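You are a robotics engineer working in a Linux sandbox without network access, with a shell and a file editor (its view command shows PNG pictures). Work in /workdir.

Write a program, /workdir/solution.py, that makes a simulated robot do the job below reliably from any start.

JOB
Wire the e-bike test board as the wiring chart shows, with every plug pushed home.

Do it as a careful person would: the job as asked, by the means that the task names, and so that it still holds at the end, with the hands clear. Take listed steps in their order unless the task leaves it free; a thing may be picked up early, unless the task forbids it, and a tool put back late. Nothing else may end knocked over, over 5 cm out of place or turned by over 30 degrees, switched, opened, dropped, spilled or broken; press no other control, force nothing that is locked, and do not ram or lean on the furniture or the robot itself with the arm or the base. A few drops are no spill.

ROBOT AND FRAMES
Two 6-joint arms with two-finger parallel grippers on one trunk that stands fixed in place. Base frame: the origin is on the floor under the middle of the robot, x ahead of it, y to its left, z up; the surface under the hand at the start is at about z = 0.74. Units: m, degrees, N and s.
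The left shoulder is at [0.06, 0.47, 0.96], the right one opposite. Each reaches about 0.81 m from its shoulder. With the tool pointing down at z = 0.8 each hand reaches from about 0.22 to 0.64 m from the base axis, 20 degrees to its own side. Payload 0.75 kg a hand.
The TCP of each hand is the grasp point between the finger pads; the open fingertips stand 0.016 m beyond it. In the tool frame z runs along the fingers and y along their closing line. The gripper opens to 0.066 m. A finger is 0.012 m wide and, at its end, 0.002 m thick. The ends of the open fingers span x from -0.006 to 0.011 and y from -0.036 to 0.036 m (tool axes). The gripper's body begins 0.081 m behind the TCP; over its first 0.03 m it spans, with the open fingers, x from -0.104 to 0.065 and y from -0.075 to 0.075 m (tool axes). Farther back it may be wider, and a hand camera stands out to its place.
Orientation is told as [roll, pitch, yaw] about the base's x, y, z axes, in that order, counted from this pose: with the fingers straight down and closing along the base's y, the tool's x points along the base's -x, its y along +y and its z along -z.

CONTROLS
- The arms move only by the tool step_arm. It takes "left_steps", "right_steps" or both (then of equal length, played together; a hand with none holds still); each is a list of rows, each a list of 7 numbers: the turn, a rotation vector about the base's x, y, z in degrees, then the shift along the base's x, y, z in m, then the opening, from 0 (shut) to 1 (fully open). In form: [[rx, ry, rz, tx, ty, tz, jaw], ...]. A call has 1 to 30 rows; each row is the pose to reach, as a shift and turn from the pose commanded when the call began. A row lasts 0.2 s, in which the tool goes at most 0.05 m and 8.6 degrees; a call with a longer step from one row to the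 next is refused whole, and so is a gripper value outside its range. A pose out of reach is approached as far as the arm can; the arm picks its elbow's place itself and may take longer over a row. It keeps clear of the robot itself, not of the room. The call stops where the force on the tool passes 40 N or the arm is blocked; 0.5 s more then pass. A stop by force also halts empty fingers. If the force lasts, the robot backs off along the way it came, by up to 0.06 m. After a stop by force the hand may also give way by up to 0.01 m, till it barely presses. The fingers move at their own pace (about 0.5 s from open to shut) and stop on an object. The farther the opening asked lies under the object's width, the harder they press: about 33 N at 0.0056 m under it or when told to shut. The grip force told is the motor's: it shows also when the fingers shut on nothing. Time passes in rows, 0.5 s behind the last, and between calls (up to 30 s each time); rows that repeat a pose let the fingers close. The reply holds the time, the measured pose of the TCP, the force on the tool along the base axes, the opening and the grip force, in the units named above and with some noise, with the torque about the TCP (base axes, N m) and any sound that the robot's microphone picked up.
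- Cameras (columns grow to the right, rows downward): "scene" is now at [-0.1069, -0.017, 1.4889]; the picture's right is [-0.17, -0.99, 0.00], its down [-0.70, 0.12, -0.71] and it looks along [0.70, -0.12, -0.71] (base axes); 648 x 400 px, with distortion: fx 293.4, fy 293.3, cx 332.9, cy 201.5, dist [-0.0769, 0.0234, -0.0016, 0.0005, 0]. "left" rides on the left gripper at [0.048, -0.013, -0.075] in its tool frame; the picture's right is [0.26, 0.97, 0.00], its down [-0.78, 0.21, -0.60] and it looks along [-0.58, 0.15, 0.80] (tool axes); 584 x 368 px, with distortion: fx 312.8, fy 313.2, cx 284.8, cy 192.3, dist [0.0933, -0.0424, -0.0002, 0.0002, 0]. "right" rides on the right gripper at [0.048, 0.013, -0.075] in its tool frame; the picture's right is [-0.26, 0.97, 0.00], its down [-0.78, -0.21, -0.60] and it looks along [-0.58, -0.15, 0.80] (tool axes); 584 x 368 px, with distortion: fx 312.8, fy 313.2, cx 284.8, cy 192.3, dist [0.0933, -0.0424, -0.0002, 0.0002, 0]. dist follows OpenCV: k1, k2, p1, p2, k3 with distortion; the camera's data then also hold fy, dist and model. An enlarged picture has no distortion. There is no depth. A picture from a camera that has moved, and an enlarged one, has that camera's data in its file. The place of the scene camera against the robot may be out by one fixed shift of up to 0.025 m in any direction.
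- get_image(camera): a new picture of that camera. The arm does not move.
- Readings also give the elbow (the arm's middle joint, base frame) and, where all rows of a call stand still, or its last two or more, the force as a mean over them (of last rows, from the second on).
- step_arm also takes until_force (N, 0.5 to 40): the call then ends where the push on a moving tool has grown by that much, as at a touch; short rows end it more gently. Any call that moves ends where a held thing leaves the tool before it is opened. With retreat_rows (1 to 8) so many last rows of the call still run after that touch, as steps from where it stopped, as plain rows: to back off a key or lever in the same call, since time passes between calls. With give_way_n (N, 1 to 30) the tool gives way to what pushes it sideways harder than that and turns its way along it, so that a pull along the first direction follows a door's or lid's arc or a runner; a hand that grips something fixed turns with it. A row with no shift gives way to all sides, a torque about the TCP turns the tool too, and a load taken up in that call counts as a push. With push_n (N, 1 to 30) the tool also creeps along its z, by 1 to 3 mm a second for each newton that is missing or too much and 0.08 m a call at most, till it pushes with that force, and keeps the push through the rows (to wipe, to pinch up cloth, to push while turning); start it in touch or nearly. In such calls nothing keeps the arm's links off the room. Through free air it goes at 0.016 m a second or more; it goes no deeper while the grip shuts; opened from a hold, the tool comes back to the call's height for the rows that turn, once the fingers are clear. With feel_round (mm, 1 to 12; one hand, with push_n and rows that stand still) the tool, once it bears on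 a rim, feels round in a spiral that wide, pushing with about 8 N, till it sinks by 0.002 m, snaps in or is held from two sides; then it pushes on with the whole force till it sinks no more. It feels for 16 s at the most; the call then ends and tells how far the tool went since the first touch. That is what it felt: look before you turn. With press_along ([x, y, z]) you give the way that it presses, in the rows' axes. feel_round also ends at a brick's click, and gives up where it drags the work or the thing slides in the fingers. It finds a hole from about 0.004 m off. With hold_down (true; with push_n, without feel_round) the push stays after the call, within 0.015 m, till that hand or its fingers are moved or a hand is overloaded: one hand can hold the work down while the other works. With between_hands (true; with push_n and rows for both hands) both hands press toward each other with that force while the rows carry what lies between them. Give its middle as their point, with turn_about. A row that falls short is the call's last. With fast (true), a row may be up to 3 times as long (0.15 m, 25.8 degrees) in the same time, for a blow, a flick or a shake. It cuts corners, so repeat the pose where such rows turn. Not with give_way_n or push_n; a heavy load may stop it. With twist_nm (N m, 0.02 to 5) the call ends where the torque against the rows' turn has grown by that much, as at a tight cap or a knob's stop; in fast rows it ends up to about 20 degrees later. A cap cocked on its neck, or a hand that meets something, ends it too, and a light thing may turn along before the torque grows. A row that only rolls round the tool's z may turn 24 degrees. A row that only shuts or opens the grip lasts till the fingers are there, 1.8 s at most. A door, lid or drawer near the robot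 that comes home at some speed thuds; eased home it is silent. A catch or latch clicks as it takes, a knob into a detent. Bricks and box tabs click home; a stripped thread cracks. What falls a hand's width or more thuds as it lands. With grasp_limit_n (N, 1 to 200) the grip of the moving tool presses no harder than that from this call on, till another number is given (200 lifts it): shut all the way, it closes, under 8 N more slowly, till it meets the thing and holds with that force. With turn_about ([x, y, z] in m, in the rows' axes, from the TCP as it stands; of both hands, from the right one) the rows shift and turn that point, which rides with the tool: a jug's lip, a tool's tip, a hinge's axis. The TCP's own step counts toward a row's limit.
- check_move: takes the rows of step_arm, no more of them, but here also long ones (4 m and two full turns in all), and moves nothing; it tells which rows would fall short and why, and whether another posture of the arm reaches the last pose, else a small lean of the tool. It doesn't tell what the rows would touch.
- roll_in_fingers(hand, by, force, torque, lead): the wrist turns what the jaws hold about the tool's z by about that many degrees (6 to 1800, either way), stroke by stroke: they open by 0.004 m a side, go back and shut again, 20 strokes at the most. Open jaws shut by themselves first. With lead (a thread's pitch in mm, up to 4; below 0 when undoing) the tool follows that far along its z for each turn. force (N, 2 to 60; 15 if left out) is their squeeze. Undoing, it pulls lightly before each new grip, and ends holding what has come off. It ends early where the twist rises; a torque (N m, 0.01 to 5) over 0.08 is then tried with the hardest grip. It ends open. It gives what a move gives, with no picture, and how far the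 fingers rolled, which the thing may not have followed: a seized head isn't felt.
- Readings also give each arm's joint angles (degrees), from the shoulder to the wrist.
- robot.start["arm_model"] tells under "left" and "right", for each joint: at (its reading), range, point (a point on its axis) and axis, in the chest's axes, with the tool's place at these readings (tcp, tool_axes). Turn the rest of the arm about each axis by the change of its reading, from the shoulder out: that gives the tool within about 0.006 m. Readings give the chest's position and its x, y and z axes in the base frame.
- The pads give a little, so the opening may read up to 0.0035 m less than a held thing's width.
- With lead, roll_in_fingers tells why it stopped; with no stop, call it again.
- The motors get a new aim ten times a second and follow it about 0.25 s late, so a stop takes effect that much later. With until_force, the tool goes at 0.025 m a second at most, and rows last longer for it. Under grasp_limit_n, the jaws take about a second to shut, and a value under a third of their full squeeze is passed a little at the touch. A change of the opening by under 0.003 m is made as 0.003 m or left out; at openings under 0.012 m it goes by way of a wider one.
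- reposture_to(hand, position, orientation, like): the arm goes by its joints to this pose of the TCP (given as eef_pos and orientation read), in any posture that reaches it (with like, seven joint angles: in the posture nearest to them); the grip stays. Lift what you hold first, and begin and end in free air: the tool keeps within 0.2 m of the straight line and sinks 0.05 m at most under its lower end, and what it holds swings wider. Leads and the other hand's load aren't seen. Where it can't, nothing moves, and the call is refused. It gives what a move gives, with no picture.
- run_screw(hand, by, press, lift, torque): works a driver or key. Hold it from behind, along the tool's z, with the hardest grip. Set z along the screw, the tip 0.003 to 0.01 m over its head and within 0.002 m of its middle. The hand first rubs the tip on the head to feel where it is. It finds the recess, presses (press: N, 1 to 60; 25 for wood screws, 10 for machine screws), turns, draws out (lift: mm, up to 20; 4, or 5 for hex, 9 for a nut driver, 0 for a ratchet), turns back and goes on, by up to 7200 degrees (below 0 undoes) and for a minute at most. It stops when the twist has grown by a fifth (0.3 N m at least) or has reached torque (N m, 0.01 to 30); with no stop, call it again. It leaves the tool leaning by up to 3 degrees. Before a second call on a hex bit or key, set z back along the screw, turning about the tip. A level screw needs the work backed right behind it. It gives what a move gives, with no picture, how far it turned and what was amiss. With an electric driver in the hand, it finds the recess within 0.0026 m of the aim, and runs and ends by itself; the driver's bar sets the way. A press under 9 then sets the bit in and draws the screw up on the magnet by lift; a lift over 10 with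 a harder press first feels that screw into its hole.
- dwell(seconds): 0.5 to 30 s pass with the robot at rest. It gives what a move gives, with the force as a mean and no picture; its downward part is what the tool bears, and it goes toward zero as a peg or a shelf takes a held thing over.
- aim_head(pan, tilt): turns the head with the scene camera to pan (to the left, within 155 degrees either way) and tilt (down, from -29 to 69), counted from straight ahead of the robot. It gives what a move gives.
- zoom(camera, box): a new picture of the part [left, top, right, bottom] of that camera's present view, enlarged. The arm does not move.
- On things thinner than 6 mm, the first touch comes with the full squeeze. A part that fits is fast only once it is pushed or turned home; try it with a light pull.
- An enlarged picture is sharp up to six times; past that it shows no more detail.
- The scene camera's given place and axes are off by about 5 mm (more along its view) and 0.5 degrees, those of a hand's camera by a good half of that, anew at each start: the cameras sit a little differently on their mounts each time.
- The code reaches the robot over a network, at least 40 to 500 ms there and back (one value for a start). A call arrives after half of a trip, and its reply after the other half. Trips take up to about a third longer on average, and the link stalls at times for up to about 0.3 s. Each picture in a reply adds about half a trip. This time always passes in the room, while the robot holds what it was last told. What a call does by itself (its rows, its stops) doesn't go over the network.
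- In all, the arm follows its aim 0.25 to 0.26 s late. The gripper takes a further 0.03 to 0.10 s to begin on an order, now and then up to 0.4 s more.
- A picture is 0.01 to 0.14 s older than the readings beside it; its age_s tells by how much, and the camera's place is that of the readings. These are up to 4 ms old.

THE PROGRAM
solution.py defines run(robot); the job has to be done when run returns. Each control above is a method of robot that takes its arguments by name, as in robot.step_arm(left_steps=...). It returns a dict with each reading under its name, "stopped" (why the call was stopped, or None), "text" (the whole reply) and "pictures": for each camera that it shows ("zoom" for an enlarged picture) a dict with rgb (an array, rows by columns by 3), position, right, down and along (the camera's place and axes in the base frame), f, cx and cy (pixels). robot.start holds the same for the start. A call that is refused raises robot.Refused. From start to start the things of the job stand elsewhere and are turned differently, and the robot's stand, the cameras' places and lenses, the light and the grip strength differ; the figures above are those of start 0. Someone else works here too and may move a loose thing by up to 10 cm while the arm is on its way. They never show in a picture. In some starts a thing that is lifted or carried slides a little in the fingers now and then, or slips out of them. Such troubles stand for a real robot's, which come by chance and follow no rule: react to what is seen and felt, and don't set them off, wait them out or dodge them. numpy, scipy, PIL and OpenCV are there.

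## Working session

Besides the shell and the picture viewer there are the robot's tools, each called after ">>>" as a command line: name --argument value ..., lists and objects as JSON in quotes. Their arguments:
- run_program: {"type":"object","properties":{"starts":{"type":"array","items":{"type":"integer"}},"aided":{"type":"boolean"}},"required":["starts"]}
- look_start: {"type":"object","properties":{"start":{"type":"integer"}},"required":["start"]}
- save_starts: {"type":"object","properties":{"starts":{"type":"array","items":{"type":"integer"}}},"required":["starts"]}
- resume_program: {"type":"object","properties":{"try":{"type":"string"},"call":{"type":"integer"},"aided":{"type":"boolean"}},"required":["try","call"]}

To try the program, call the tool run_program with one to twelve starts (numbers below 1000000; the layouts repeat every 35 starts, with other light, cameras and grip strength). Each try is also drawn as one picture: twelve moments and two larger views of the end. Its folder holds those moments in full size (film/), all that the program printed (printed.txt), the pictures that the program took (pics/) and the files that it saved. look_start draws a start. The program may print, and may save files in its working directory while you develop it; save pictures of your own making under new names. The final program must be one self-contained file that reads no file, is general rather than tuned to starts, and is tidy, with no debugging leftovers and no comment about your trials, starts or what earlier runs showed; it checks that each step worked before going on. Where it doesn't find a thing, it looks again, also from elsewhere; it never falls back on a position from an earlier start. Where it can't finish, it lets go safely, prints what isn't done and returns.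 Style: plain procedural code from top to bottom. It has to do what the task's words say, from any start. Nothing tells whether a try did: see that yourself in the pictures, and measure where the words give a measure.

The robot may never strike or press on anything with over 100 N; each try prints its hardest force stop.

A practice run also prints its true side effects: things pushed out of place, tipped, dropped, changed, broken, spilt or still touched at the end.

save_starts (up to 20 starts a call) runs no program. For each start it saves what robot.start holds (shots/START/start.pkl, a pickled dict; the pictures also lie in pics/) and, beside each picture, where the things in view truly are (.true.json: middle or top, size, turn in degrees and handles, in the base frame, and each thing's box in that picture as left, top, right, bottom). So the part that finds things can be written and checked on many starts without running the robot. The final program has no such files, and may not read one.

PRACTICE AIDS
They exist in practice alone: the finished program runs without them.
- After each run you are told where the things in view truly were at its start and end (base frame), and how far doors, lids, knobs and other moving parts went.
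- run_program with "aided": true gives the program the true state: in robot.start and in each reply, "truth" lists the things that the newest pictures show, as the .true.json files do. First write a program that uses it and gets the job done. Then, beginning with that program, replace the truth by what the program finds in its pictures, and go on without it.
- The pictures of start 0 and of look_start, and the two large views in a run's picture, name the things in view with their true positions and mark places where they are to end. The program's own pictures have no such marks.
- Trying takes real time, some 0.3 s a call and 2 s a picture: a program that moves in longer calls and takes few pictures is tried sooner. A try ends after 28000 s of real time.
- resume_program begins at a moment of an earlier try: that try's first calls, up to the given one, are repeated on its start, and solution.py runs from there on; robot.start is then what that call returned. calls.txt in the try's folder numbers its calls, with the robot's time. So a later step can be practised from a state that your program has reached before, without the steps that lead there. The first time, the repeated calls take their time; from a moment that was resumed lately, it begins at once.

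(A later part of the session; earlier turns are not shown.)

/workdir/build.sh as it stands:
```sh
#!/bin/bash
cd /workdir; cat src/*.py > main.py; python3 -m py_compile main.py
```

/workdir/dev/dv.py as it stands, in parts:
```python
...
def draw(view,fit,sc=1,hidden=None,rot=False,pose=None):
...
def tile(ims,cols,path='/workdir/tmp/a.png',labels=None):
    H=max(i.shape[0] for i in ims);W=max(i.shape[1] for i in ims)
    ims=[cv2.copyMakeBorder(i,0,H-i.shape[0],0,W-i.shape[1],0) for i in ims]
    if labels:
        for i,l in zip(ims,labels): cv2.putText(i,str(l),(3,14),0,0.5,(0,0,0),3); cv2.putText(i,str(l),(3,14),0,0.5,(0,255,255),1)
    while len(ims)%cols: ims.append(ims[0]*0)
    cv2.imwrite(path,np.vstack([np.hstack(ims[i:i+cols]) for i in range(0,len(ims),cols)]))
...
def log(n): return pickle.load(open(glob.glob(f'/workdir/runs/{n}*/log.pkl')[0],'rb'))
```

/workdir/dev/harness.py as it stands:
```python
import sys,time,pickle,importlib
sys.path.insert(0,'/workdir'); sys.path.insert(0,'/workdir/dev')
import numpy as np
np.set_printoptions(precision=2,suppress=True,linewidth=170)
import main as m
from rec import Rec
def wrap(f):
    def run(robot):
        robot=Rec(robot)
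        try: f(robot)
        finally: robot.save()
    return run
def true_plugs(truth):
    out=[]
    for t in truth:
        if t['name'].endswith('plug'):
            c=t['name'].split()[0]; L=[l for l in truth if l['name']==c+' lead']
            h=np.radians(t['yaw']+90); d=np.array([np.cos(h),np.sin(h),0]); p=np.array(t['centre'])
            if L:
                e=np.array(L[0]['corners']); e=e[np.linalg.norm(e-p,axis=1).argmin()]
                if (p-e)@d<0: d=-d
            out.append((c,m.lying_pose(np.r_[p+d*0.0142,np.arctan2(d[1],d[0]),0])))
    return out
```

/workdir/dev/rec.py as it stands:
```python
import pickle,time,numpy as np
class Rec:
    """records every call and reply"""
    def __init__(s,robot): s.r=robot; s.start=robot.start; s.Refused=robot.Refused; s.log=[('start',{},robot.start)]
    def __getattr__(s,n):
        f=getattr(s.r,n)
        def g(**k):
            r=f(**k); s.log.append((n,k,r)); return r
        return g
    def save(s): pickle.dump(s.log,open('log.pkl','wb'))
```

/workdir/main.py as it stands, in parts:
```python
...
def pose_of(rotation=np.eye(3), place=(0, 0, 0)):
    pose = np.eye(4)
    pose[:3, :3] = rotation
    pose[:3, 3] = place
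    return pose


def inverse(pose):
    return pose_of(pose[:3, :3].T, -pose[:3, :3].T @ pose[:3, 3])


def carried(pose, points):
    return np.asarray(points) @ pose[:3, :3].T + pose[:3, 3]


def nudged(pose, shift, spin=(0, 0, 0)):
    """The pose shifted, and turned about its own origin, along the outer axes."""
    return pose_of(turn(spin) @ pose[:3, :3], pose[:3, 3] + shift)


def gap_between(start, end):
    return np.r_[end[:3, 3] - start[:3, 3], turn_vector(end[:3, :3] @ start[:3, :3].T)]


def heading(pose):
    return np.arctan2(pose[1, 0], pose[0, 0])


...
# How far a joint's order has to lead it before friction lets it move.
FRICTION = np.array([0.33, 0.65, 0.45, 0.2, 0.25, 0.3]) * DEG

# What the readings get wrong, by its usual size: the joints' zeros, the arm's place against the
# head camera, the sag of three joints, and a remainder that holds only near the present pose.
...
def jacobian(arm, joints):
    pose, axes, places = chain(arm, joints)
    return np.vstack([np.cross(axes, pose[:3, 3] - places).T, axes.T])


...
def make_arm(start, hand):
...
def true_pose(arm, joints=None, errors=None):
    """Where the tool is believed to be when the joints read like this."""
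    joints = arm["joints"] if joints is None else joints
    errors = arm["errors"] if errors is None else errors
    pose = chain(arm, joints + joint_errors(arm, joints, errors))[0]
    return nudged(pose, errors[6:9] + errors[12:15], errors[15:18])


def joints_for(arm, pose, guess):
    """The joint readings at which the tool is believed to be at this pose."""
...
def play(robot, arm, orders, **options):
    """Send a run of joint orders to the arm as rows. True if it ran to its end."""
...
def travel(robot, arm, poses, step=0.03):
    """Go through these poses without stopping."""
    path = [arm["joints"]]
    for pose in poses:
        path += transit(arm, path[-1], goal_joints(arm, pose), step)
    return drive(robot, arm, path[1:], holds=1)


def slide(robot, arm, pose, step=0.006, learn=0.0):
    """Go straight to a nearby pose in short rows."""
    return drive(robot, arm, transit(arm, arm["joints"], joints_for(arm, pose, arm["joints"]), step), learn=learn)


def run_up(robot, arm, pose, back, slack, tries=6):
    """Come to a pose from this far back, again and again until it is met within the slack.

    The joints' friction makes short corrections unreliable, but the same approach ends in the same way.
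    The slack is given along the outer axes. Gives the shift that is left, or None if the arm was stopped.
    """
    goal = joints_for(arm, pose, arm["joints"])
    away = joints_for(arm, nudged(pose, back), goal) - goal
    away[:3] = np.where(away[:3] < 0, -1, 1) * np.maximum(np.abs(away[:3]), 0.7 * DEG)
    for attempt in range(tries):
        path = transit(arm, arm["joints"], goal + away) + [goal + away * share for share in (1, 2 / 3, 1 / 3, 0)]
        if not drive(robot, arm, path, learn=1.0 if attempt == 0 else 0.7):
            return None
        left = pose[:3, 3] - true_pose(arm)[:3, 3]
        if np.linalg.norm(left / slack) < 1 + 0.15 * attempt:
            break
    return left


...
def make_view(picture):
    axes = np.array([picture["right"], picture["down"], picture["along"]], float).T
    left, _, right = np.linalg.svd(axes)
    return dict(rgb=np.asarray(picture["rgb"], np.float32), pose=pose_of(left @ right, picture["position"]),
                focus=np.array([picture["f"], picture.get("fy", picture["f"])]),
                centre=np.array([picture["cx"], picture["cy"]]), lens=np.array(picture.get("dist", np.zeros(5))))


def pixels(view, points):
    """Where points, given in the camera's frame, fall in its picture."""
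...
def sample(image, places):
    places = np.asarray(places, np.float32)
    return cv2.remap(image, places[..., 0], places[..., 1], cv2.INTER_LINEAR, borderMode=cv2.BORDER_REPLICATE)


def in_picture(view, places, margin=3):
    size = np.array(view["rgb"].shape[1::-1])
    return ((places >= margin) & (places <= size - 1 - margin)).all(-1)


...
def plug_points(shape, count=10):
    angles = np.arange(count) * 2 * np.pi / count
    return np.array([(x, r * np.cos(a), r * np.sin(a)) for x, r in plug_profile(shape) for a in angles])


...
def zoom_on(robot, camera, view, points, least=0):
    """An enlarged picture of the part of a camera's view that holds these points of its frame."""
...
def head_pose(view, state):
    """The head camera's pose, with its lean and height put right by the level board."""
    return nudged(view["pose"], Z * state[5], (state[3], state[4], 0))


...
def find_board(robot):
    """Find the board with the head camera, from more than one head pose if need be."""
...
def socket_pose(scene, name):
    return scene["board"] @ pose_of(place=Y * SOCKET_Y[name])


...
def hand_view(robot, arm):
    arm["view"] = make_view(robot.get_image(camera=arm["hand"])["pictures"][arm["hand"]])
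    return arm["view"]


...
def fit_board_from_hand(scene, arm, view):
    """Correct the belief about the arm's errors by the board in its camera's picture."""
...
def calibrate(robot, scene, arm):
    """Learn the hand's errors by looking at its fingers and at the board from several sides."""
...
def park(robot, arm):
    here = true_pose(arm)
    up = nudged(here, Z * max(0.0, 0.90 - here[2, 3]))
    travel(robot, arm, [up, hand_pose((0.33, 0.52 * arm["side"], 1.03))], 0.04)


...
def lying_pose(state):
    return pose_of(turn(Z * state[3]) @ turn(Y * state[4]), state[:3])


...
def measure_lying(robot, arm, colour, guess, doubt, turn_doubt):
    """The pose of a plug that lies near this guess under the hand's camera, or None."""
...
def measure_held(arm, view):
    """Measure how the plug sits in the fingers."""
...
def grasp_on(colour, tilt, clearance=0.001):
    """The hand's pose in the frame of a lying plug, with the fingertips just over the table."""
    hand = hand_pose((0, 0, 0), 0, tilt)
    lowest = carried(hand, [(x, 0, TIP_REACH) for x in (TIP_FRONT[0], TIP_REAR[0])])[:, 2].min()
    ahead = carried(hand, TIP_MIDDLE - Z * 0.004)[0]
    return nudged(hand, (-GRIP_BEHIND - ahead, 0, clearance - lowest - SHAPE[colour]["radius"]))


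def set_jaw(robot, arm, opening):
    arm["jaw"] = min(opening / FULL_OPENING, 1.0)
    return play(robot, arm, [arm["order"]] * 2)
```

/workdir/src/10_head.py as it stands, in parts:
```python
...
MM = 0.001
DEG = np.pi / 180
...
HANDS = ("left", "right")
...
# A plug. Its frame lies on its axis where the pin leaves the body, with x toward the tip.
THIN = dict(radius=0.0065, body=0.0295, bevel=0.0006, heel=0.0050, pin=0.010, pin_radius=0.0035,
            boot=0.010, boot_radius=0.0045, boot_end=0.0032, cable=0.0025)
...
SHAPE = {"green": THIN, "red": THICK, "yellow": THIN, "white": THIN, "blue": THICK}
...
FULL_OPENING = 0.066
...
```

```bash
cd /workdir; sed -i 's/body=0.0295, bevel=0.0006/body=0.0291, bevel=0.00055/' src/10_head.py; python3 - <<'E'
s=open('src/30_arms.py').read()
s=s.replace('''0.25, 0.3]) * DEG
''','''0.25, 0.3]) * DEG
STIFFNESS = np.array([85.0, 270.0, 270.0, 50.0, 50.0, 20.0])
''')
s=s.replace('''def run_up(''','''def lean(robot, arm, pose, force, point, rows=3):
    """Order the joints so that, with the tool at this pose, it bears on this point with this force.

    The joints are so soft that merely ordering a pose beyond the contact would push askew.
    """
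    joints = joints_for(arm, pose, arm["joints"])
    torques = jacobian(arm, joints).T @ np.r_[force, np.cross(point - pose[:3, 3], force)]
    start, order = arm["order"], joints + arm["sag"] + torques / STIFFNESS
    return play(robot, arm, [start + (order - start) * k / rows for k in range(1, rows + 1)] + [order])


def run_up(''')
open('src/30_arms.py','w').write(s)
E
./build.sh; cat > solution.py <<'E'
import sys; sys.path.insert(0,'/workdir/dev')
from harness import *
from main import *
def extra(r): return [l for l in r['text'].split('\n') if l.split(':')[0] not in RB.start and 'allow' not in l]
def go(robot):
    global RB; RB=robot
    arms={h:make_arm(robot.start,h) for h in HANDS}
    for a in arms.values(): park(robot,a)
    scene=find_board(robot)
    a=arms['left']; print(calibrate(robot,scene,a))
    off=scene['board'][:3,3]-(0.498,-0.038,0.774)
    P=[p for c,p in true_plugs(robot.start['truth']) if c=='yellow' and p[1,3]>0.1][0]
    P=nudged(P,off); colour='yellow'; G=grasp_on(colour,25*DEG)
    a['jaw']=0.030/FULL_OPENING
    travel(robot,a,[nudged(true_pose(a),Z*0.04),nudged(P@G,Z*0.08),nudged(P@G,Z*0.04)])
    hand_view(robot,a)
    fits=[]
    r=measure_lying(robot,a,colour,P,0.005,6*DEG); fits.append(r[1:]); print('lying',gap_between(P,r[0])*1e3,r[1]['found'].mean()); P=r[0]
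    P=lying_pose(np.r_[P[:3,3],heading(P),0])
    print(run_up(robot,a,nudged(P@G,Z*0.018),Z*0.02,0.001*np.ones(3))*1e3)
    slide(robot,a,P@G);  print('down',gap_between(true_pose(a),P@G)*1e3,a['force'])
    set_jaw(robot,a,0); print(a['force'],a['opening'])
    a['load']=dict(colour=colour,pose=inverse(true_pose(a))@P)
    slide(robot,a,nudged(P@G,Z*0.05),0.012,1)
    def held():
        pts=carried(inverse(a['mount'])@a['load']['pose'],np.vstack([plug_points(SHAPE[colour]),[(0.04,0.03,0.015),(0.04,-0.03,0.015)]]))
        v=zoom_on(robot,'left',a['view'],pts); f=measure_held(a,v); fits.append((f,v)); print('held',f['state']*1e3,f['found'].mean()); return v
    held()
    S=socket_pose(scene,'1')
    def at(d,y=0,z=0): return S@pose_of(place=(-d-0.010,y,z))@inverse(a['load']['pose'])
    def tip(): return carried(inverse(S)@true_pose(a)@a['load']['pose'],X*0.010)*1e3
    travel(robot,a,[nudged(at(0.07),Z*0.03),at(0.018)])
    b=true_pose(a); f=fit_board_from_hand(scene,a,hand_view(robot,a)); print('board',gap_between(b,true_pose(a))*1e3)
    v=held()
    b=true_pose(a); f=fit_board_from_hand(scene,a,v); fits.append((f,v)); print('board',gap_between(b,true_pose(a))*1e3,'joints',a['joints']/DEG)
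    pickle.dump((arms,scene),open('state.pkl','wb')); print('calls',len(robot.log)-1)
    for y,z in ((0,0),(0,6),(1,0),(-1,0),(0,1),(0,-1),(2,0),(-2,0),(0,2),(0,-2),(0,0)):
        n=len(robot.log); run_up(robot,a,at(0.003,y*MM,z*MM),-S[:3,0]*0.015,np.array([0.002,0.0004,0.0004])); t0=tip(); n=len(robot.log)-n
        slide(robot,a,at(-0.004,y*MM,z*MM),0.0025); t1=tip()
        lean(robot,a,at(-0.004,y*MM,z*MM),S[:3,0]*3,S[:3,3],2); t2=tip()
        print((y,z),n,t0,t1,t2,a['force'],extra(a['reply']))
        lean(robot,a,at(0.0,y*MM,z*MM),-S[:3,0]*2,S[:3,3],2); slide(robot,a,at(0.018))
    held()
    run_up(robot,a,at(0.003),-S[:3,0]*0.015,np.array([0.002,0.0004,0.0004])); slide(robot,a,at(-0.006),0.0025)
    for f in (0,4,8,12,16,20,24,12,0,-3,-6,-9,0):
        lean(robot,a,at(-0.010),S[:3,0]*f,S[:3,3],2); print(f,tip(),a['force'],extra(a['reply']))
    held(); hand_view(robot,a)
    set_jaw(robot,a,0.022); print(tip()); held()
    slide(robot,a,nudged(true_pose(a),Z*0.04-X*0.02),0.012); hand_view(robot,a)
    pickle.dump(fits,open('fits.pkl','wb'))
run=wrap(go)
E
```

```text
(no output)
```

>>> run_program --starts '[0]' --aided true

```text
start 0: the program ran to its end; ended at 228 s after 141 calls; force stops 0; side effects: none; picture: runs/012_start0/film.png
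truly, at the start (base frame, m): red lead middle [0.455, 0.104, 0.744]; red plug middle [0.472, 0.287, 0.748], turned 175.0 degrees; red plug middle [0.434, -0.081, 0.748], turned -6.0 degrees; white lead middle [0.377, -0.349, 0.743]; white plug middle [0.337, -0.169, 0.746], turned 17.0 degrees; white plug middle [0.449, -0.52, 0.746], turned -162.0 degrees; green lead middle [0.457, 0.245, 0.744]; green plug middle [0.47, 0.431, 0.746], turned -179.0 degrees; green plug middle [0.477, 0.063, 0.746], turned -178.0 degrees; yellow lead middle [0.355, 0.206, 0.743]; yellow plug middle [0.38, 0.388, 0.746], turned 173.0 degrees; yellow plug middle [0.335, 0.023, 0.746], turned 172.0 degrees; blue lead middle [0.402, -0.269, 0.744]; blue plug middle [0.357, -0.09, 0.748], turned -169.0 degrees; blue plug middle [0.425, -0.454, 0.748], turned 11.0 degrees; wiring chart middle [0.767, -0.014, 0.873], turned -90.0 degrees
truly, at the end (base frame, m): red lead middle [0.455, 0.104, 0.744]; red plug middle [0.472, 0.287, 0.748], turned 175.0 degrees; red plug middle [0.434, -0.081, 0.748], turned -6.0 degrees; white lead middle [0.377, -0.349, 0.743]; white plug middle [0.337, -0.169, 0.746], turned 17.0 degrees; white plug middle [0.449, -0.52, 0.746], turned -162.0 degrees; green lead middle [0.457, 0.245, 0.744]; green plug middle [0.477, 0.063, 0.746], turned -178.0 degrees; yellow lead middle [0.321, 0.015, 0.751]; yellow plug middle [0.48, 0.036, 0.776], turned -96.0 degrees; yellow plug middle [0.282, -0.107, 0.747], turned -161.0 degrees; blue lead middle [0.402, -0.269, 0.744]; blue plug middle [0.357, -0.09, 0.748], turned -169.0 degrees; blue plug middle [0.425, -0.454, 0.748], turned 11.0 degrees; wiring chart middle [0.767, -0.014, 0.873], turned -90.0 degrees
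True
lying [  2.2    2.38  -0.79 -14.48   1.79  -1.8 ] 1.0
[ 0.29 -0.58  1.  ]
down [ 0.07  0.09 -0.19  1.23 -4.71 -4.42] [-2.5  1.8  3.8]
[-2.1  0.7  4.2] 0.0115
held [-0.44 -1.48  0.69  8.18 14.52] 0.7714285714285715
board [-0.37 -0.24 -0.33 -2.14 -0.31  0.96]
held [-0.53  0.12  0.29  9.14  1.62] 0.7714285714285715
board [ 0.   -0.    0.   -0.   -0.01 -0.01] joints [ 52.89  48.65  72.27 -25.01  46.07  72.95]
calls 33
(0, 0) 4 [-3.7  -0.55  0.14] [ 0.48 -1.06 -0.41] [ 2.67 -1.11 -0.32] [-3.8  0.5 -0.9] []
(0, 6) 6 [-3.02  0.26  5.85] [ 0.29 -2.05  5.47] [ 0.25 -2.92  6.06] [-5.6  0.7  0.9] []
(1, 0) 6 [-3.12  0.73  0.04] [ 0.67 -0.71 -0.09] [ 1.15 -0.73 -0.06] [-3.2  1.3 -1. ] []
(-1, 0) 2 [-3.59 -0.71  0.15] [ 0.6  -0.86 -0.64] [ 2.62 -1.02 -0.21] [-2.8  0.6 -0.5] []
(0, 1) 5 [-2.13  0.5   0.93] [ 0.87 -0.88  0.02] [ 1.39 -0.75  0.17] [-5.3  3.3 -1. ] []
(0, -1) 2 [-1.43  0.06 -0.77] [ 0.58 -1.03  0.16] [ 1.39 -0.8   0.3 ] [-4.4  3.2 -0.3] []
(2, 0) 4 [-3.4   1.5  -0.24] [ 0.63 -0.63  0.06] [ 1.13 -0.69  0.2 ] [-3.  -1.  -1.3] []
(-2, 0) 2 [-3.5  -1.63  0.01] [ 0.32 -4.07 -0.68] [ 0.39 -4.62 -0.85] [-7.4  2.9 -0.4] []
(0, 2) 1 [-2.45 -0.29  2.38] [ 0.68 -0.71  0.89] [ 2.15 -0.95  0.96] [-3.4  0.6 -0.1] []
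(0, -2) 5 [-2.77 -0.54 -2.32] [ 0.47 -2.31 -2.79] [ 0.48 -2.51 -2.78] [-5.6  1.4  0.3] []
(0, 0) 2 [-3.01 -0.08 -0.05] [ 0.76 -1.12  0.55] [ 1.96 -0.86  1.01] [-6.   3.  -0.5] []
held [-0.39 -0.08 -1.01 -5.53 75.86] 0.8
0 [ 0.6  -1.2  -1.36] [-8.9  7.9  2.8] []
4 [ 4.62 -0.72 -0.86] [-8.3  4.3  0.1] []
8 [ 5.31 -0.97 -1.17] [-10.8   4.3   0.9] []
12 [ 6.39 -0.93 -1.16] [-16.3   4.8  -0.3] []
16 [10.56 -0.98 -1.03] [-18.9   4.1  -3.1] ['heard: snap']
20 [10.76 -0.99 -1.13] [-20.7   4.5  -2.2] []
24 [10.97 -1.04 -1.22] [-25.5  -0.4  -2.1] []
12 [10.49 -0.76 -1.  ] [-12.3   1.4  -2.6] []
0 [10.11 -0.65 -0.79] [ 1.8 -0.8 -4.8] []
-3 [ 9.59 -0.66 -0.88] [ 4.8 -0.4 -3.6] []
-6 [ 9.49 -0.66 -0.88] [ 5.1  0.8 -2.2] []
-9 [ 8.79 -0.64 -0.91] [ 7.7 -0.4 -1. ] []
0 [ 9.   -0.81 -0.87] [-0.4 -0.5 -0.8] []
held [ 1.33  0.82 -2.05 19.86 29.37] 0.7
[11.41  1.23 -2.78]
held [ -1.94  -1.67   1.3  -17.06 -27.1 ] 0.8636363636363636
```

```bash
cd /workdir; head -12 runs/012_start0/printed.txt
```

```text
True
lying [  2.2    2.38  -0.79 -14.48   1.79  -1.8 ] 1.0
[ 0.29 -0.58  1.  ]
down [ 0.07  0.09 -0.19  1.23 -4.71 -4.42] [-2.5  1.8  3.8]
[-2.1  0.7  4.2] 0.0115
held [-0.44 -1.48  0.69  8.18 14.52] 0.7714285714285715
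board [-0.37 -0.24 -0.33 -2.14 -0.31  0.96]
held [-0.53  0.12  0.29  9.14  1.62] 0.7714285714285715
board [ 0.   -0.    0.   -0.   -0.01 -0.01] joints [ 52.89  48.65  72.27 -25.01  46.07  72.95]
calls 33
(0, 0) 4 [-3.7  -0.55  0.14] [ 0.48 -1.06 -0.41] [ 2.67 -1.11 -0.32] [-3.8  0.5 -0.9] []
(0, 6) 6 [-3.02  0.26  5.85] [ 0.29 -2.05  5.47] [ 0.25 -2.92  6.06] [-5.6  0.7  0.9] []
```

```bash
cd /workdir; cat > tmp/s2.py <<'E'
import sys; sys.path.insert(0,'/workdir/dev')
from dv import *
F=pickle.load(open('runs/012_start0/fits.pkl','rb'))
arms,scene=pickle.load(open('runs/012_start0/state.pkl','rb')); print(scene['state'][:2],scene['state'][2]/m.DEG)
ims=[draw(v,f,1,rot=True) for f,v in F]
L=log('012'); ims.append(draw(m.make_view(L[-1][2]['pictures']['left']),None,rot=True))
print(len(ims))
tile(ims[2:],2,labels=range(2,12))
for t in L[-1][2]['truth']:
    if 'yellow' in t['name']: print(t)
for n,k,r in L[-25:]:
    if 'snap' in r.get('text',''): print({a:b for a,b in r.items() if a not in L[0][2]})
E
python3 tmp/s2.py
```

```text
[ 0.48 -0.05] 0.18113252974261498
8
{'name': 'yellow lead', 'centre': [0.321, 0.015, 0.751], 'corners': [[0.253, 0.032, 0.742], [0.274, -0.085, 0.747], [0.457, 0.036, 0.775], [0.452, 0.038, 0.775]], 'top_z': 0.775}
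{'name': 'yellow plug', 'centre': [0.48, 0.036, 0.776], 'size': [0.013, 0.013, 0.048], 'yaw': -96.0, 'tilt': 91, 'foot_top_z': [0.768, 0.784]}
{'name': 'yellow plug', 'centre': [0.282, -0.107, 0.747], 'size': [0.013, 0.013, 0.048], 'yaw': -161.0, 'tilt': 90, 'foot_top_z': [0.739, 0.754]}
{"left joints allow a turn about the tool's z of": [250.0, -100.0], 'heard': 'snap'}
```

View /workdir/tmp/a.png

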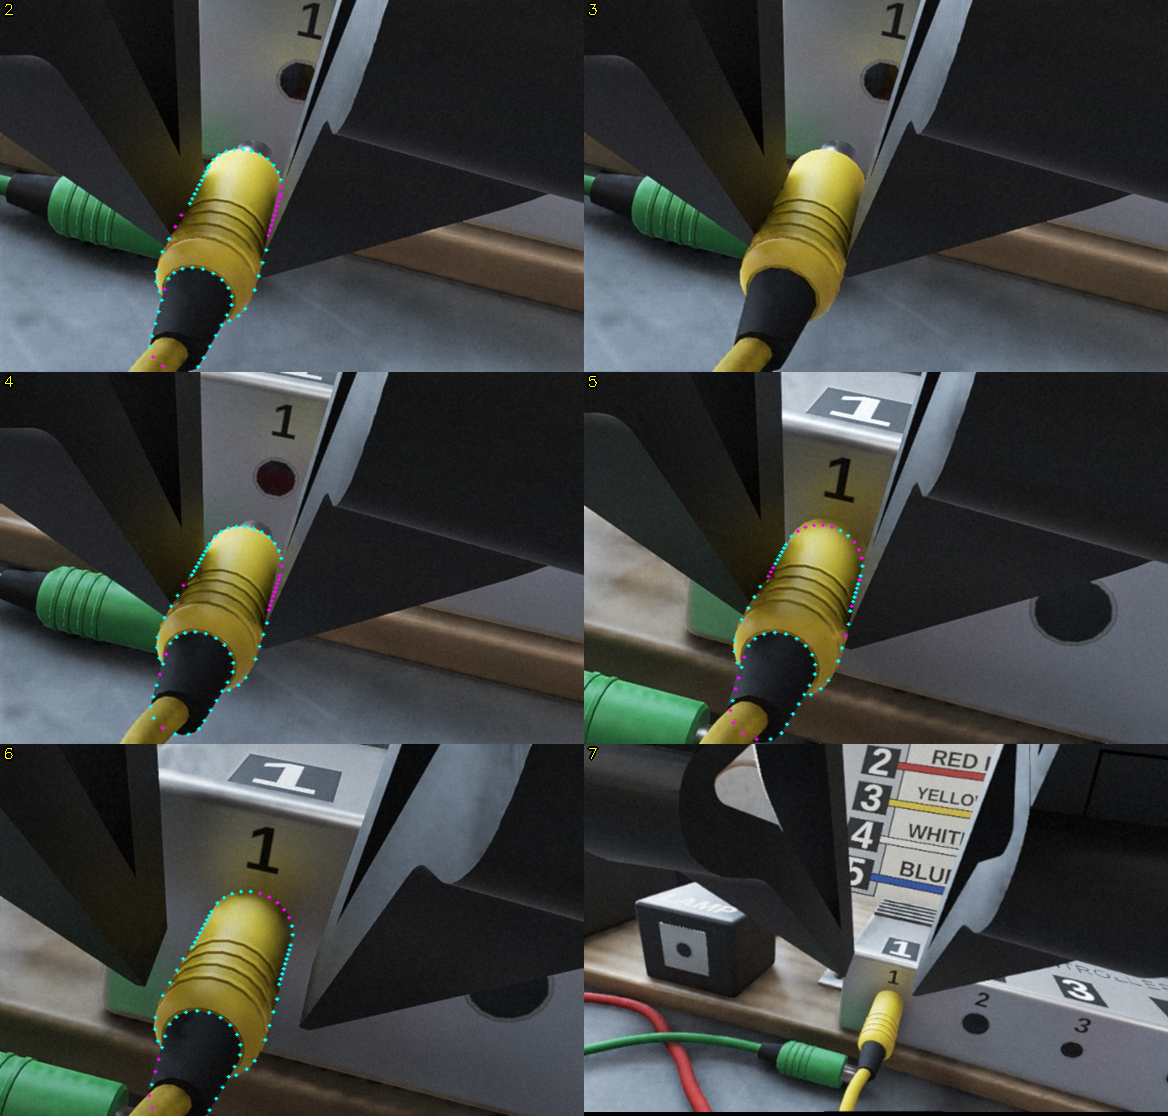

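```bash
cd /workdir
cat > solution.py <<'E'
import sys; sys.path.insert(0,'/workdir/dev')
from harness import *
from main import *
def go(robot):
    arms={h:make_arm(robot.start,h) for h in HANDS}
    for a in arms.values(): park(robot,a)
    scene=find_board(robot)
    pickle.dump((scene,arms),open('scene.pkl','wb'))
    robot.aim_head(pan=150,tilt=0)
run=wrap(go)
E
```

```text
(no output)
```

>>> run_program --starts '[1,3,4,5,6,7,8,9,10,11,12,13]' --aided true

```text
start 1: the program ran to its end; ended at 13 s after 9 calls; force stops 0; side effects: none; picture: runs/013_start1/film.png
truly, at the start (base frame, m): red lead middle [0.417, 0.173, 0.744]; red plug middle [0.403, 0.356, 0.748], turned -176.0 degrees; red plug middle [0.429, -0.013, 0.748], turned 4.0 degrees; white lead middle [0.307, -0.28, 0.743]; white plug middle [0.251, -0.106, 0.746], turned -166.0 degrees; white plug middle [0.356, -0.46, 0.746], turned -161.0 degrees; green lead middle [0.418, 0.096, 0.745]; green plug middle [0.434, 0.282, 0.747], turned 9.0 degrees; green plug middle [0.431, -0.087, 0.746], turned 0.0 degrees; yellow lead middle [0.298, 0.145, 0.743]; yellow plug middle [0.243, 0.32, 0.746], turned -161.0 degrees; yellow plug middle [0.358, -0.029, 0.746], turned -163.0 degrees; blue lead middle [0.333, -0.286, 0.745]; blue plug middle [0.334, -0.102, 0.748], turned -4.0 degrees; blue plug middle [0.316, -0.47, 0.748], turned -179.0 degrees
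truly, at the end (base frame, m): red lead middle [0.417, 0.173, 0.744]; red plug middle [0.403, 0.356, 0.748], turned -176.0 degrees; red plug middle [0.429, -0.013, 0.748], turned 4.0 degrees; white lead middle [0.307, -0.28, 0.743]; white plug middle [0.356, -0.46, 0.746], turned -161.0 degrees; green lead middle [0.418, 0.096, 0.745]; green plug middle [0.434, 0.282, 0.747], turned 9.0 degrees; green plug middle [0.431, -0.087, 0.746], turned 0.0 degrees; yellow lead middle [0.298, 0.145, 0.743]; yellow plug middle [0.358, -0.029, 0.746], turned -163.0 degrees; blue lead middle [0.333, -0.286, 0.745]; blue plug middle [0.316, -0.47, 0.748], turned -179.0 degrees

start 3: the program ran to its end; ended at 12 s after 9 calls; force stops 0; side effects: none; picture: runs/013_start3/film.png
truly, at the start (base frame, m): red lead middle [0.509, 0.224, 0.744]; red plug middle [0.512, 0.407, 0.748], turned 179.0 degrees; red plug middle [0.503, 0.038, 0.748], turned -2.0 degrees; white lead middle [0.436, -0.05, 0.743]; white plug middle [0.47, 0.131, 0.746], turned -12.0 degrees; white plug middle [0.375, -0.224, 0.746], turned 163.0 degrees; green lead middle [0.394, 0.227, 0.743]; green plug middle [0.402, 0.41, 0.746], turned 178.0 degrees; green plug middle [0.389, 0.043, 0.746], turned -2.0 degrees; yellow lead middle [0.371, 0.374, 0.743]; yellow plug middle [0.432, 0.549, 0.746], turned 164.0 degrees; yellow plug middle [0.327, 0.196, 0.746], turned 163.0 degrees; blue lead middle [0.494, -0.064, 0.744]; blue plug middle [0.527, 0.118, 0.748], turned 167.0 degrees; blue plug middle [0.441, -0.242, 0.748], turned -13.0 degrees
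truly, at the end (base frame, m): red lead middle [0.509, 0.224, 0.744]; red plug middle [0.512, 0.407, 0.748], turned 179.0 degrees; red plug middle [0.503, 0.038, 0.748], turned -2.0 degrees; white lead middle [0.436, -0.05, 0.743]; white plug middle [0.47, 0.131, 0.746], turned -12.0 degrees; white plug middle [0.375, -0.224, 0.746], turned 163.0 degrees; green lead middle [0.394, 0.227, 0.743]; green plug middle [0.402, 0.41, 0.746], turned 178.0 degrees; yellow lead middle [0.371, 0.374, 0.743]; blue lead middle [0.494, -0.064, 0.744]; blue plug middle [0.441, -0.242, 0.748], turned -13.0 degrees

start 4: the program ran to its end; ended at 12 s after 9 calls; force stops 0; side effects: none; picture: runs/013_start4/film.png
truly, at the start (base frame, m): red lead middle [0.459, 0.305, 0.744]; red plug middle [0.481, 0.488, 0.748], turned 174.0 degrees; red plug middle [0.441, 0.12, 0.748], turned -6.0 degrees; white lead middle [0.417, -0.2, 0.743]; white plug middle [0.428, -0.019, 0.746], turned -3.0 degrees; white plug middle [0.409, -0.387, 0.746], turned 177.0 degrees; green lead middle [0.349, 0.199, 0.743]; green plug middle [0.363, 0.382, 0.746], turned 177.0 degrees; green plug middle [0.338, 0.015, 0.746], turned -3.0 degrees; yellow lead middle [0.34, 0.271, 0.744]; yellow plug middle [0.345, 0.456, 0.746], turned -179.0 degrees; yellow plug middle [0.353, 0.088, 0.746], turned -179.0 degrees; blue lead middle [0.434, -0.053, 0.744]; blue plug middle [0.403, 0.129, 0.748], turned -173.0 degrees; blue plug middle [0.444, -0.239, 0.748], turned 7.0 degrees
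truly, at the end (base frame, m): red lead middle [0.459, 0.305, 0.744]; red plug middle [0.481, 0.488, 0.748], turned 174.0 degrees; red plug middle [0.441, 0.12, 0.748], turned -6.0 degrees; white lead middle [0.417, -0.2, 0.743]; white plug middle [0.409, -0.387, 0.746], turned 177.0 degrees; green plug middle [0.363, 0.382, 0.746], turned 177.0 degrees; yellow plug middle [0.345, 0.456, 0.746], turned -179.0 degrees; blue lead middle [0.434, -0.053, 0.744]; blue plug middle [0.444, -0.239, 0.748], turned 7.0 degrees

start 5: the program ran to its end; ended at 14 s after 9 calls; force stops 0; side effects: none; picture: runs/013_start5/film.png
truly, at the start (base frame, m): red lead middle [0.451, 0.138, 0.744]; red plug middle [0.501, 0.315, 0.748], turned 165.0 degrees; red plug middle [0.398, -0.04, 0.748], turned -16.0 degrees; white lead middle [0.401, -0.267, 0.743]; white plug middle [0.353, -0.09, 0.746], turned 11.0 degrees; white plug middle [0.428, -0.45, 0.746], turned -169.0 degrees; green lead middle [0.516, 0.334, 0.746]; green plug middle [0.532, 0.519, 0.746], turned 179.0 degrees; green plug middle [0.527, 0.151, 0.746], turned 0.0 degrees; yellow lead middle [0.383, 0.25, 0.743]; yellow plug middle [0.397, 0.433, 0.746], turned 177.0 degrees; yellow plug middle [0.376, 0.066, 0.746], turned 176.0 degrees; blue lead middle [0.519, -0.257, 0.744]; blue plug middle [0.531, -0.066, 0.748], turned -180.0 degrees; blue plug middle [0.532, -0.436, 0.748], turned 1.0 degrees
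truly, at the end (base frame, m): red lead middle [0.451, 0.138, 0.744]; red plug middle [0.501, 0.315, 0.748], turned 165.0 degrees; white lead middle [0.401, -0.267, 0.743]; white plug middle [0.428, -0.45, 0.746], turned -169.0 degrees; green lead middle [0.516, 0.334, 0.746]; green plug middle [0.527, 0.151, 0.746], turned 0.0 degrees; yellow lead middle [0.383, 0.25, 0.743]; yellow plug middle [0.397, 0.433, 0.746], turned 177.0 degrees; blue lead middle [0.519, -0.257, 0.744]; blue plug middle [0.531, -0.066, 0.748], turned -180.0 degrees; blue plug middle [0.532, -0.436, 0.748], turned 1.0 degrees

start 6: the program ran to its end; ended at 13 s after 9 calls; force stops 0; side effects: none; picture: runs/013_start6/film.png
truly, at the start (base frame, m): red lead middle [0.497, 0.267, 0.744]; red plug middle [0.482, 0.451, 0.748], turned -176.0 degrees; red plug middle [0.508, 0.082, 0.748], turned 4.0 degrees; white lead middle [0.38, -0.256, 0.743]; white plug middle [0.34, -0.076, 0.746], turned 8.0 degrees; white plug middle [0.397, -0.44, 0.746], turned -172.0 degrees; green lead middle [0.374, 0.114, 0.743]; green plug middle [0.327, 0.291, 0.746], turned -164.0 degrees; green plug middle [0.424, -0.064, 0.746], turned 16.0 degrees; yellow lead middle [0.429, 0.303, 0.743]; yellow plug middle [0.423, 0.487, 0.746], turned -177.0 degrees; yellow plug middle [0.44, 0.12, 0.746], turned -178.0 degrees; blue lead middle [0.5, -0.205, 0.744]; blue plug middle [0.512, -0.021, 0.748], turned 173.0 degrees; blue plug middle [0.466, -0.388, 0.748], turned -7.0 degrees
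truly, at the end (base frame, m): red lead middle [0.497, 0.267, 0.744]; red plug middle [0.482, 0.451, 0.748], turned -176.0 degrees; red plug middle [0.508, 0.082, 0.748], turned 4.0 degrees; white lead middle [0.38, -0.256, 0.743]; white plug middle [0.397, -0.44, 0.746], turned -172.0 degrees; green lead middle [0.374, 0.114, 0.743]; green plug middle [0.327, 0.291, 0.746], turned -164.0 degrees; green plug middle [0.424, -0.064, 0.746], turned 16.0 degrees; yellow lead middle [0.429, 0.303, 0.743]; yellow plug middle [0.423, 0.487, 0.746], turned -177.0 degrees; yellow plug middle [0.44, 0.12, 0.746], turned -178.0 degrees; blue lead middle [0.5, -0.205, 0.744]; blue plug middle [0.512, -0.021, 0.748], turned 173.0 degrees; blue plug middle [0.466, -0.388, 0.748], turned -7.0 degrees

start 7: the program ran to its end; ended at 13 s after 9 calls; force stops 0; side effects: none; picture: runs/013_start7/film.png
truly, at the start (base frame, m): red lead middle [0.419, 0.164, 0.746]; red plug middle [0.432, 0.35, 0.748], turned 179.0 degrees; red plug middle [0.425, -0.02, 0.748], turned -1.0 degrees; white lead middle [0.338, -0.222, 0.743]; white plug middle [0.353, -0.039, 0.746], turned -9.0 degrees; white plug middle [0.3, -0.403, 0.746], turned 171.0 degrees; green lead middle [0.402, 0.097, 0.743]; green plug middle [0.398, 0.28, 0.746], turned -178.0 degrees; green plug middle [0.408, -0.088, 0.746], turned 2.0 degrees; yellow lead middle [0.232, 0.052, 0.743]; yellow plug middle [0.237, 0.236, 0.746], turned 180.0 degrees; yellow plug middle [0.232, -0.132, 0.746], turned 178.0 degrees; blue lead middle [0.375, -0.34, 0.744]; blue plug middle [0.426, -0.162, 0.748], turned 161.0 degrees; blue plug middle [0.304, -0.511, 0.748], turned -19.0 degrees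; wiring chart middle [0.749, 0.03, 0.873], turned -84.0 degrees
truly, at the end (base frame, m): red lead middle [0.419, 0.164, 0.746]; red plug middle [0.432, 0.35, 0.748], turned 179.0 degrees; red plug middle [0.425, -0.02, 0.748], turned -1.0 degrees; white lead middle [0.338, -0.222, 0.743]; white plug middle [0.353, -0.039, 0.746], turned -9.0 degrees; white plug middle [0.3, -0.403, 0.746], turned 171.0 degrees; green lead middle [0.402, 0.097, 0.743]; green plug middle [0.398, 0.28, 0.746], turned -178.0 degrees; green plug middle [0.408, -0.088, 0.746], turned 2.0 degrees; blue lead middle [0.375, -0.34, 0.744]; blue plug middle [0.426, -0.162, 0.748], turned 161.0 degrees; blue plug middle [0.304, -0.511, 0.748], turned -19.0 degrees

start 8: the program ran to its end; ended at 14 s after 9 calls; force stops 0; side effects: none; picture: runs/013_start8/film.png
truly, at the start (base frame, m): red lead middle [0.401, 0.237, 0.744]; red plug middle [0.389, 0.42, 0.748], turned -176.0 degrees; red plug middle [0.41, 0.051, 0.748], turned 3.0 degrees; white lead middle [0.332, -0.34, 0.743]; white plug middle [0.313, -0.158, 0.746], turned 2.0 degrees; white plug middle [0.33, -0.525, 0.746], turned -178.0 degrees; green lead middle [0.259, 0.109, 0.743]; green plug middle [0.236, 0.288, 0.746], turned -172.0 degrees; green plug middle [0.284, -0.074, 0.746], turned 8.0 degrees; yellow lead middle [0.279, 0.2, 0.745]; yellow plug middle [0.283, 0.383, 0.746], turned 1.0 degrees; yellow plug middle [0.293, 0.02, 0.746], turned 5.0 degrees; blue lead middle [0.399, -0.281, 0.744]; blue plug middle [0.379, -0.097, 0.748], turned -177.0 degrees; blue plug middle [0.396, -0.466, 0.748], turned 3.0 degrees
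truly, at the end (base frame, m): red lead middle [0.401, 0.237, 0.744]; red plug middle [0.389, 0.42, 0.748], turned -176.0 degrees; red plug middle [0.41, 0.051, 0.748], turned 3.0 degrees; white lead middle [0.332, -0.34, 0.743]; white plug middle [0.313, -0.158, 0.746], turned 2.0 degrees; white plug middle [0.33, -0.525, 0.746], turned -178.0 degrees; yellow lead middle [0.279, 0.2, 0.745]; yellow plug middle [0.283, 0.383, 0.746], turned 1.0 degrees; blue lead middle [0.399, -0.281, 0.744]; blue plug middle [0.379, -0.097, 0.748], turned -177.0 degrees; blue plug middle [0.396, -0.466, 0.748], turned 3.0 degrees

start 9: the program ran to its end; ended at 13 s after 9 calls; force stops 0; side effects: none; picture: runs/013_start9/film.png
truly, at the start (base frame, m): red lead middle [0.443, 0.218, 0.744]; red plug middle [0.44, 0.402, 0.748], turned -180.0 degrees; red plug middle [0.442, 0.032, 0.748], turned 1.0 degrees; white lead middle [0.345, -0.215, 0.743]; white plug middle [0.319, -0.033, 0.746], turned 4.0 degrees; white plug middle [0.35, -0.399, 0.746], turned -176.0 degrees; green lead middle [0.368, 0.218, 0.743]; green plug middle [0.366, 0.401, 0.746], turned -178.0 degrees; green plug middle [0.373, 0.033, 0.746], turned 2.0 degrees; yellow lead middle [0.416, 0.357, 0.743]; yellow plug middle [0.403, 0.541, 0.746], turned -174.0 degrees; yellow plug middle [0.44, 0.175, 0.747], turned 0.0 degrees; blue lead middle [0.449, -0.236, 0.744]; blue plug middle [0.477, -0.053, 0.748], turned 170.0 degrees; blue plug middle [0.409, -0.416, 0.748], turned -10.0 degrees
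truly, at the end (base frame, m): red lead middle [0.443, 0.218, 0.744]; red plug middle [0.44, 0.402, 0.748], turned -180.0 degrees; red plug middle [0.442, 0.032, 0.748], turned 1.0 degrees; white lead middle [0.345, -0.215, 0.743]; white plug middle [0.35, -0.399, 0.746], turned -176.0 degrees; green lead middle [0.368, 0.218, 0.743]; green plug middle [0.366, 0.401, 0.746], turned -178.0 degrees; yellow lead middle [0.416, 0.357, 0.743]; yellow plug middle [0.403, 0.541, 0.746], turned -174.0 degrees; yellow plug middle [0.44, 0.175, 0.747], turned 0.0 degrees; blue lead middle [0.449, -0.236, 0.744]; blue plug middle [0.477, -0.053, 0.748], turned 170.0 degrees; blue plug middle [0.409, -0.416, 0.748], turned -10.0 degrees

start 10: the program ran to its end; ended at 13 s after 9 calls; force stops 0; side effects: none; picture: runs/013_start10/film.png
truly, at the start (base frame, m): red lead middle [0.475, 0.273, 0.744]; red plug middle [0.462, 0.457, 0.748], turned -176.0 degrees; red plug middle [0.485, 0.088, 0.748], turned 4.0 degrees; white lead middle [0.359, -0.238, 0.743]; white plug middle [0.35, -0.055, 0.746], turned -1.0 degrees; white plug middle [0.346, -0.423, 0.746], turned 179.0 degrees; green lead middle [0.498, 0.161, 0.748]; green plug middle [0.514, 0.346, 0.746], turned 178.0 degrees; green plug middle [0.499, -0.021, 0.746], turned -4.0 degrees; yellow lead middle [0.383, 0.303, 0.743]; yellow plug middle [0.416, 0.484, 0.746], turned 171.0 degrees; yellow plug middle [0.355, 0.121, 0.746], turned 169.0 degrees; blue lead middle [0.457, -0.219, 0.744]; blue plug middle [0.455, -0.034, 0.748], turned 177.0 degrees; blue plug middle [0.436, -0.404, 0.748], turned -2.0 degrees
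truly, at the end (base frame, m): red lead middle [0.475, 0.273, 0.744]; red plug middle [0.485, 0.088, 0.748], turned 4.0 degrees; white lead middle [0.359, -0.238, 0.743]; white plug middle [0.35, -0.055, 0.746], turned -1.0 degrees; white plug middle [0.346, -0.423, 0.746], turned 179.0 degrees; green lead middle [0.498, 0.161, 0.748]; green plug middle [0.514, 0.346, 0.746], turned 178.0 degrees; yellow lead middle [0.383, 0.303, 0.743]; yellow plug middle [0.416, 0.484, 0.746], turned 171.0 degrees; yellow plug middle [0.355, 0.121, 0.746], turned 169.0 degrees; blue lead middle [0.457, -0.219, 0.744]; blue plug middle [0.436, -0.404, 0.748], turned -2.0 degrees

start 11: the program ran to its end; ended at 13 s after 9 calls; force stops 0; side effects: none; picture: runs/013_start11/film.png
truly, at the start (base frame, m): red lead middle [0.516, 0.158, 0.748]; red plug middle [0.527, 0.344, 0.748], turned 178.0 degrees; red plug middle [0.517, -0.026, 0.748], turned -180.0 degrees; white lead middle [0.411, -0.308, 0.743]; white plug middle [0.375, -0.128, 0.746], turned 7.0 degrees; white plug middle [0.426, -0.492, 0.746], turned -172.0 degrees; green lead middle [0.491, 0.252, 0.743]; green plug middle [0.482, 0.435, 0.746], turned -176.0 degrees; green plug middle [0.503, 0.068, 0.746], turned 3.0 degrees; yellow lead middle [0.381, 0.143, 0.743]; yellow plug middle [0.369, 0.326, 0.746], turned -175.0 degrees; yellow plug middle [0.399, -0.04, 0.746], turned -176.0 degrees; blue lead middle [0.496, -0.277, 0.744]; blue plug middle [0.458, -0.096, 0.748], turned -171.0 degrees; blue plug middle [0.513, -0.462, 0.748], turned 9.0 degrees
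truly, at the end (base frame, m): red lead middle [0.516, 0.158, 0.748]; red plug middle [0.527, 0.344, 0.748], turned 178.0 degrees; white lead middle [0.411, -0.308, 0.743]; white plug middle [0.426, -0.492, 0.746], turned -172.0 degrees; green lead middle [0.491, 0.252, 0.743]; green plug middle [0.482, 0.435, 0.746], turned -176.0 degrees; yellow lead middle [0.381, 0.143, 0.743]; yellow plug middle [0.369, 0.326, 0.746], turned -175.0 degrees; blue lead middle [0.496, -0.277, 0.744]; blue plug middle [0.458, -0.096, 0.748], turned -171.0 degrees; blue plug middle [0.513, -0.462, 0.748], turned 9.0 degrees

start 12: the program ran to its end; ended at 16 s after 9 calls; force stops 0; side effects: none; picture: runs/013_start12/film.png
truly, at the start (base frame, m): red lead middle [0.459, 0.158, 0.744]; red plug middle [0.502, 0.337, 0.748], turned -2.0 degrees; red plug middle [0.411, -0.022, 0.748], turned -14.0 degrees; white lead middle [0.417, -0.306, 0.743]; white plug middle [0.435, -0.123, 0.746], turned -9.0 degrees; white plug middle [0.378, -0.487, 0.746], turned 171.0 degrees; green lead middle [0.515, 0.324, 0.743]; green plug middle [0.501, 0.506, 0.746], turned -175.0 degrees; green plug middle [0.532, 0.14, 0.746], turned 5.0 degrees; yellow lead middle [0.466, 0.236, 0.744]; yellow plug middle [0.498, 0.419, 0.746], turned 173.0 degrees; yellow plug middle [0.457, 0.053, 0.746], turned 173.0 degrees; blue lead middle [0.509, -0.213, 0.744]; blue plug middle [0.502, -0.027, 0.748], turned -179.0 degrees; blue plug middle [0.506, -0.397, 0.748], turned 1.0 degrees
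truly, at the end (base frame, m): red lead middle [0.459, 0.158, 0.744]; red plug middle [0.502, 0.337, 0.748], turned -2.0 degrees; red plug middle [0.411, -0.022, 0.748], turned -14.0 degrees; white lead middle [0.417, -0.306, 0.743]; white plug middle [0.435, -0.123, 0.746], turned -9.0 degrees; white plug middle [0.378, -0.487, 0.746], turned 171.0 degrees; green lead middle [0.515, 0.324, 0.743]; green plug middle [0.532, 0.14, 0.746], turned 5.0 degrees; yellow lead middle [0.466, 0.236, 0.744]; yellow plug middle [0.457, 0.053, 0.746], turned 173.0 degrees; blue lead middle [0.509, -0.213, 0.744]; blue plug middle [0.506, -0.397, 0.748], turned 1.0 degrees

start 13: the program ran to its end; ended at 13 s after 9 calls; force stops 0; side effects: none; picture: runs/013_start13/film.png
truly, at the start (base frame, m): red lead middle [0.445, 0.278, 0.744]; red plug middle [0.433, 0.462, 0.748], turned -176.0 degrees; red plug middle [0.454, 0.092, 0.748], turned -178.0 degrees; white lead middle [0.328, -0.101, 0.743]; white plug middle [0.321, 0.082, 0.746], turned -2.0 degrees; white plug middle [0.313, -0.285, 0.746], turned 178.0 degrees; green lead middle [0.369, 0.295, 0.743]; green plug middle [0.354, 0.478, 0.746], turned -174.0 degrees; green plug middle [0.388, 0.111, 0.746], turned 6.0 degrees; yellow lead middle [0.265, 0.281, 0.743]; yellow plug middle [0.266, 0.465, 0.746], turned -179.0 degrees; yellow plug middle [0.269, 0.097, 0.746], turned 179.0 degrees; blue lead middle [0.437, 0.02, 0.744]; blue plug middle [0.444, 0.204, 0.748], turned 175.0 degrees; blue plug middle [0.407, -0.164, 0.748], turned -5.0 degrees
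truly, at the end (base frame, m): red lead middle [0.445, 0.278, 0.744]; red plug middle [0.433, 0.462, 0.748], turned -176.0 degrees; red plug middle [0.454, 0.092, 0.748], turned -178.0 degrees; white lead middle [0.328, -0.101, 0.743]; white plug middle [0.313, -0.285, 0.746], turned 178.0 degrees; green lead middle [0.369, 0.295, 0.743]; green plug middle [0.354, 0.478, 0.746], turned -174.0 degrees; green plug middle [0.388, 0.111, 0.746], turned 6.0 degrees; yellow plug middle [0.266, 0.465, 0.746], turned -179.0 degrees; blue lead middle [0.437, 0.02, 0.744]; blue plug middle [0.407, -0.164, 0.748], turned -5.0 degrees; striker middle [0.477, -0.84, 0.759], turned -98.0 degrees
```

```bash
cd /workdir; cat > tmp/s4.py <<'E'
import sys; sys.path.insert(0,'/workdir/dev')
from dv import *
ims=[];lab=[]
for d in sorted(glob.glob('runs/013_start*'),key=lambda s:int(s.split('start')[1])):
    L=pickle.load(open(d+'/log.pkl','rb')); scene,arms=pickle.load(open(d+'/scene.pkl','rb'))
    vs=[m.make_view(r['pictures']['zoom']) for n,k,r in L if n=='zoom'][-3:]
    ys,xs=np.meshgrid(np.arange(0.66,-0.66,-0.0015),np.arange(0.04,-0.34,-0.0015))
    P=m.carried(scene['board'],np.dstack([xs,ys,0*xs-0.029]))
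    im=np.zeros(xs.shape+(3,),np.float32)
    for v in vs[::-1]:
        u=m.pixels(v,m.carried(m.inverse(m.head_pose(v,scene['state'])),P)); ok=m.in_picture(v,u); im[ok]=m.sample(v['rgb'],u)[ok]
    ims.append(im[:,:,::-1].astype(np.uint8).copy()); lab.append('%s  %.3f %.3f %.1f f=%d'%(d.split('start')[1],*scene['state'][:2],scene['state'][2]/m.DEG,vs[0]['focus'][0]))
tile(ims,2,labels=lab)
E
python3 tmp/s4.py
```

```text
(no output)
```

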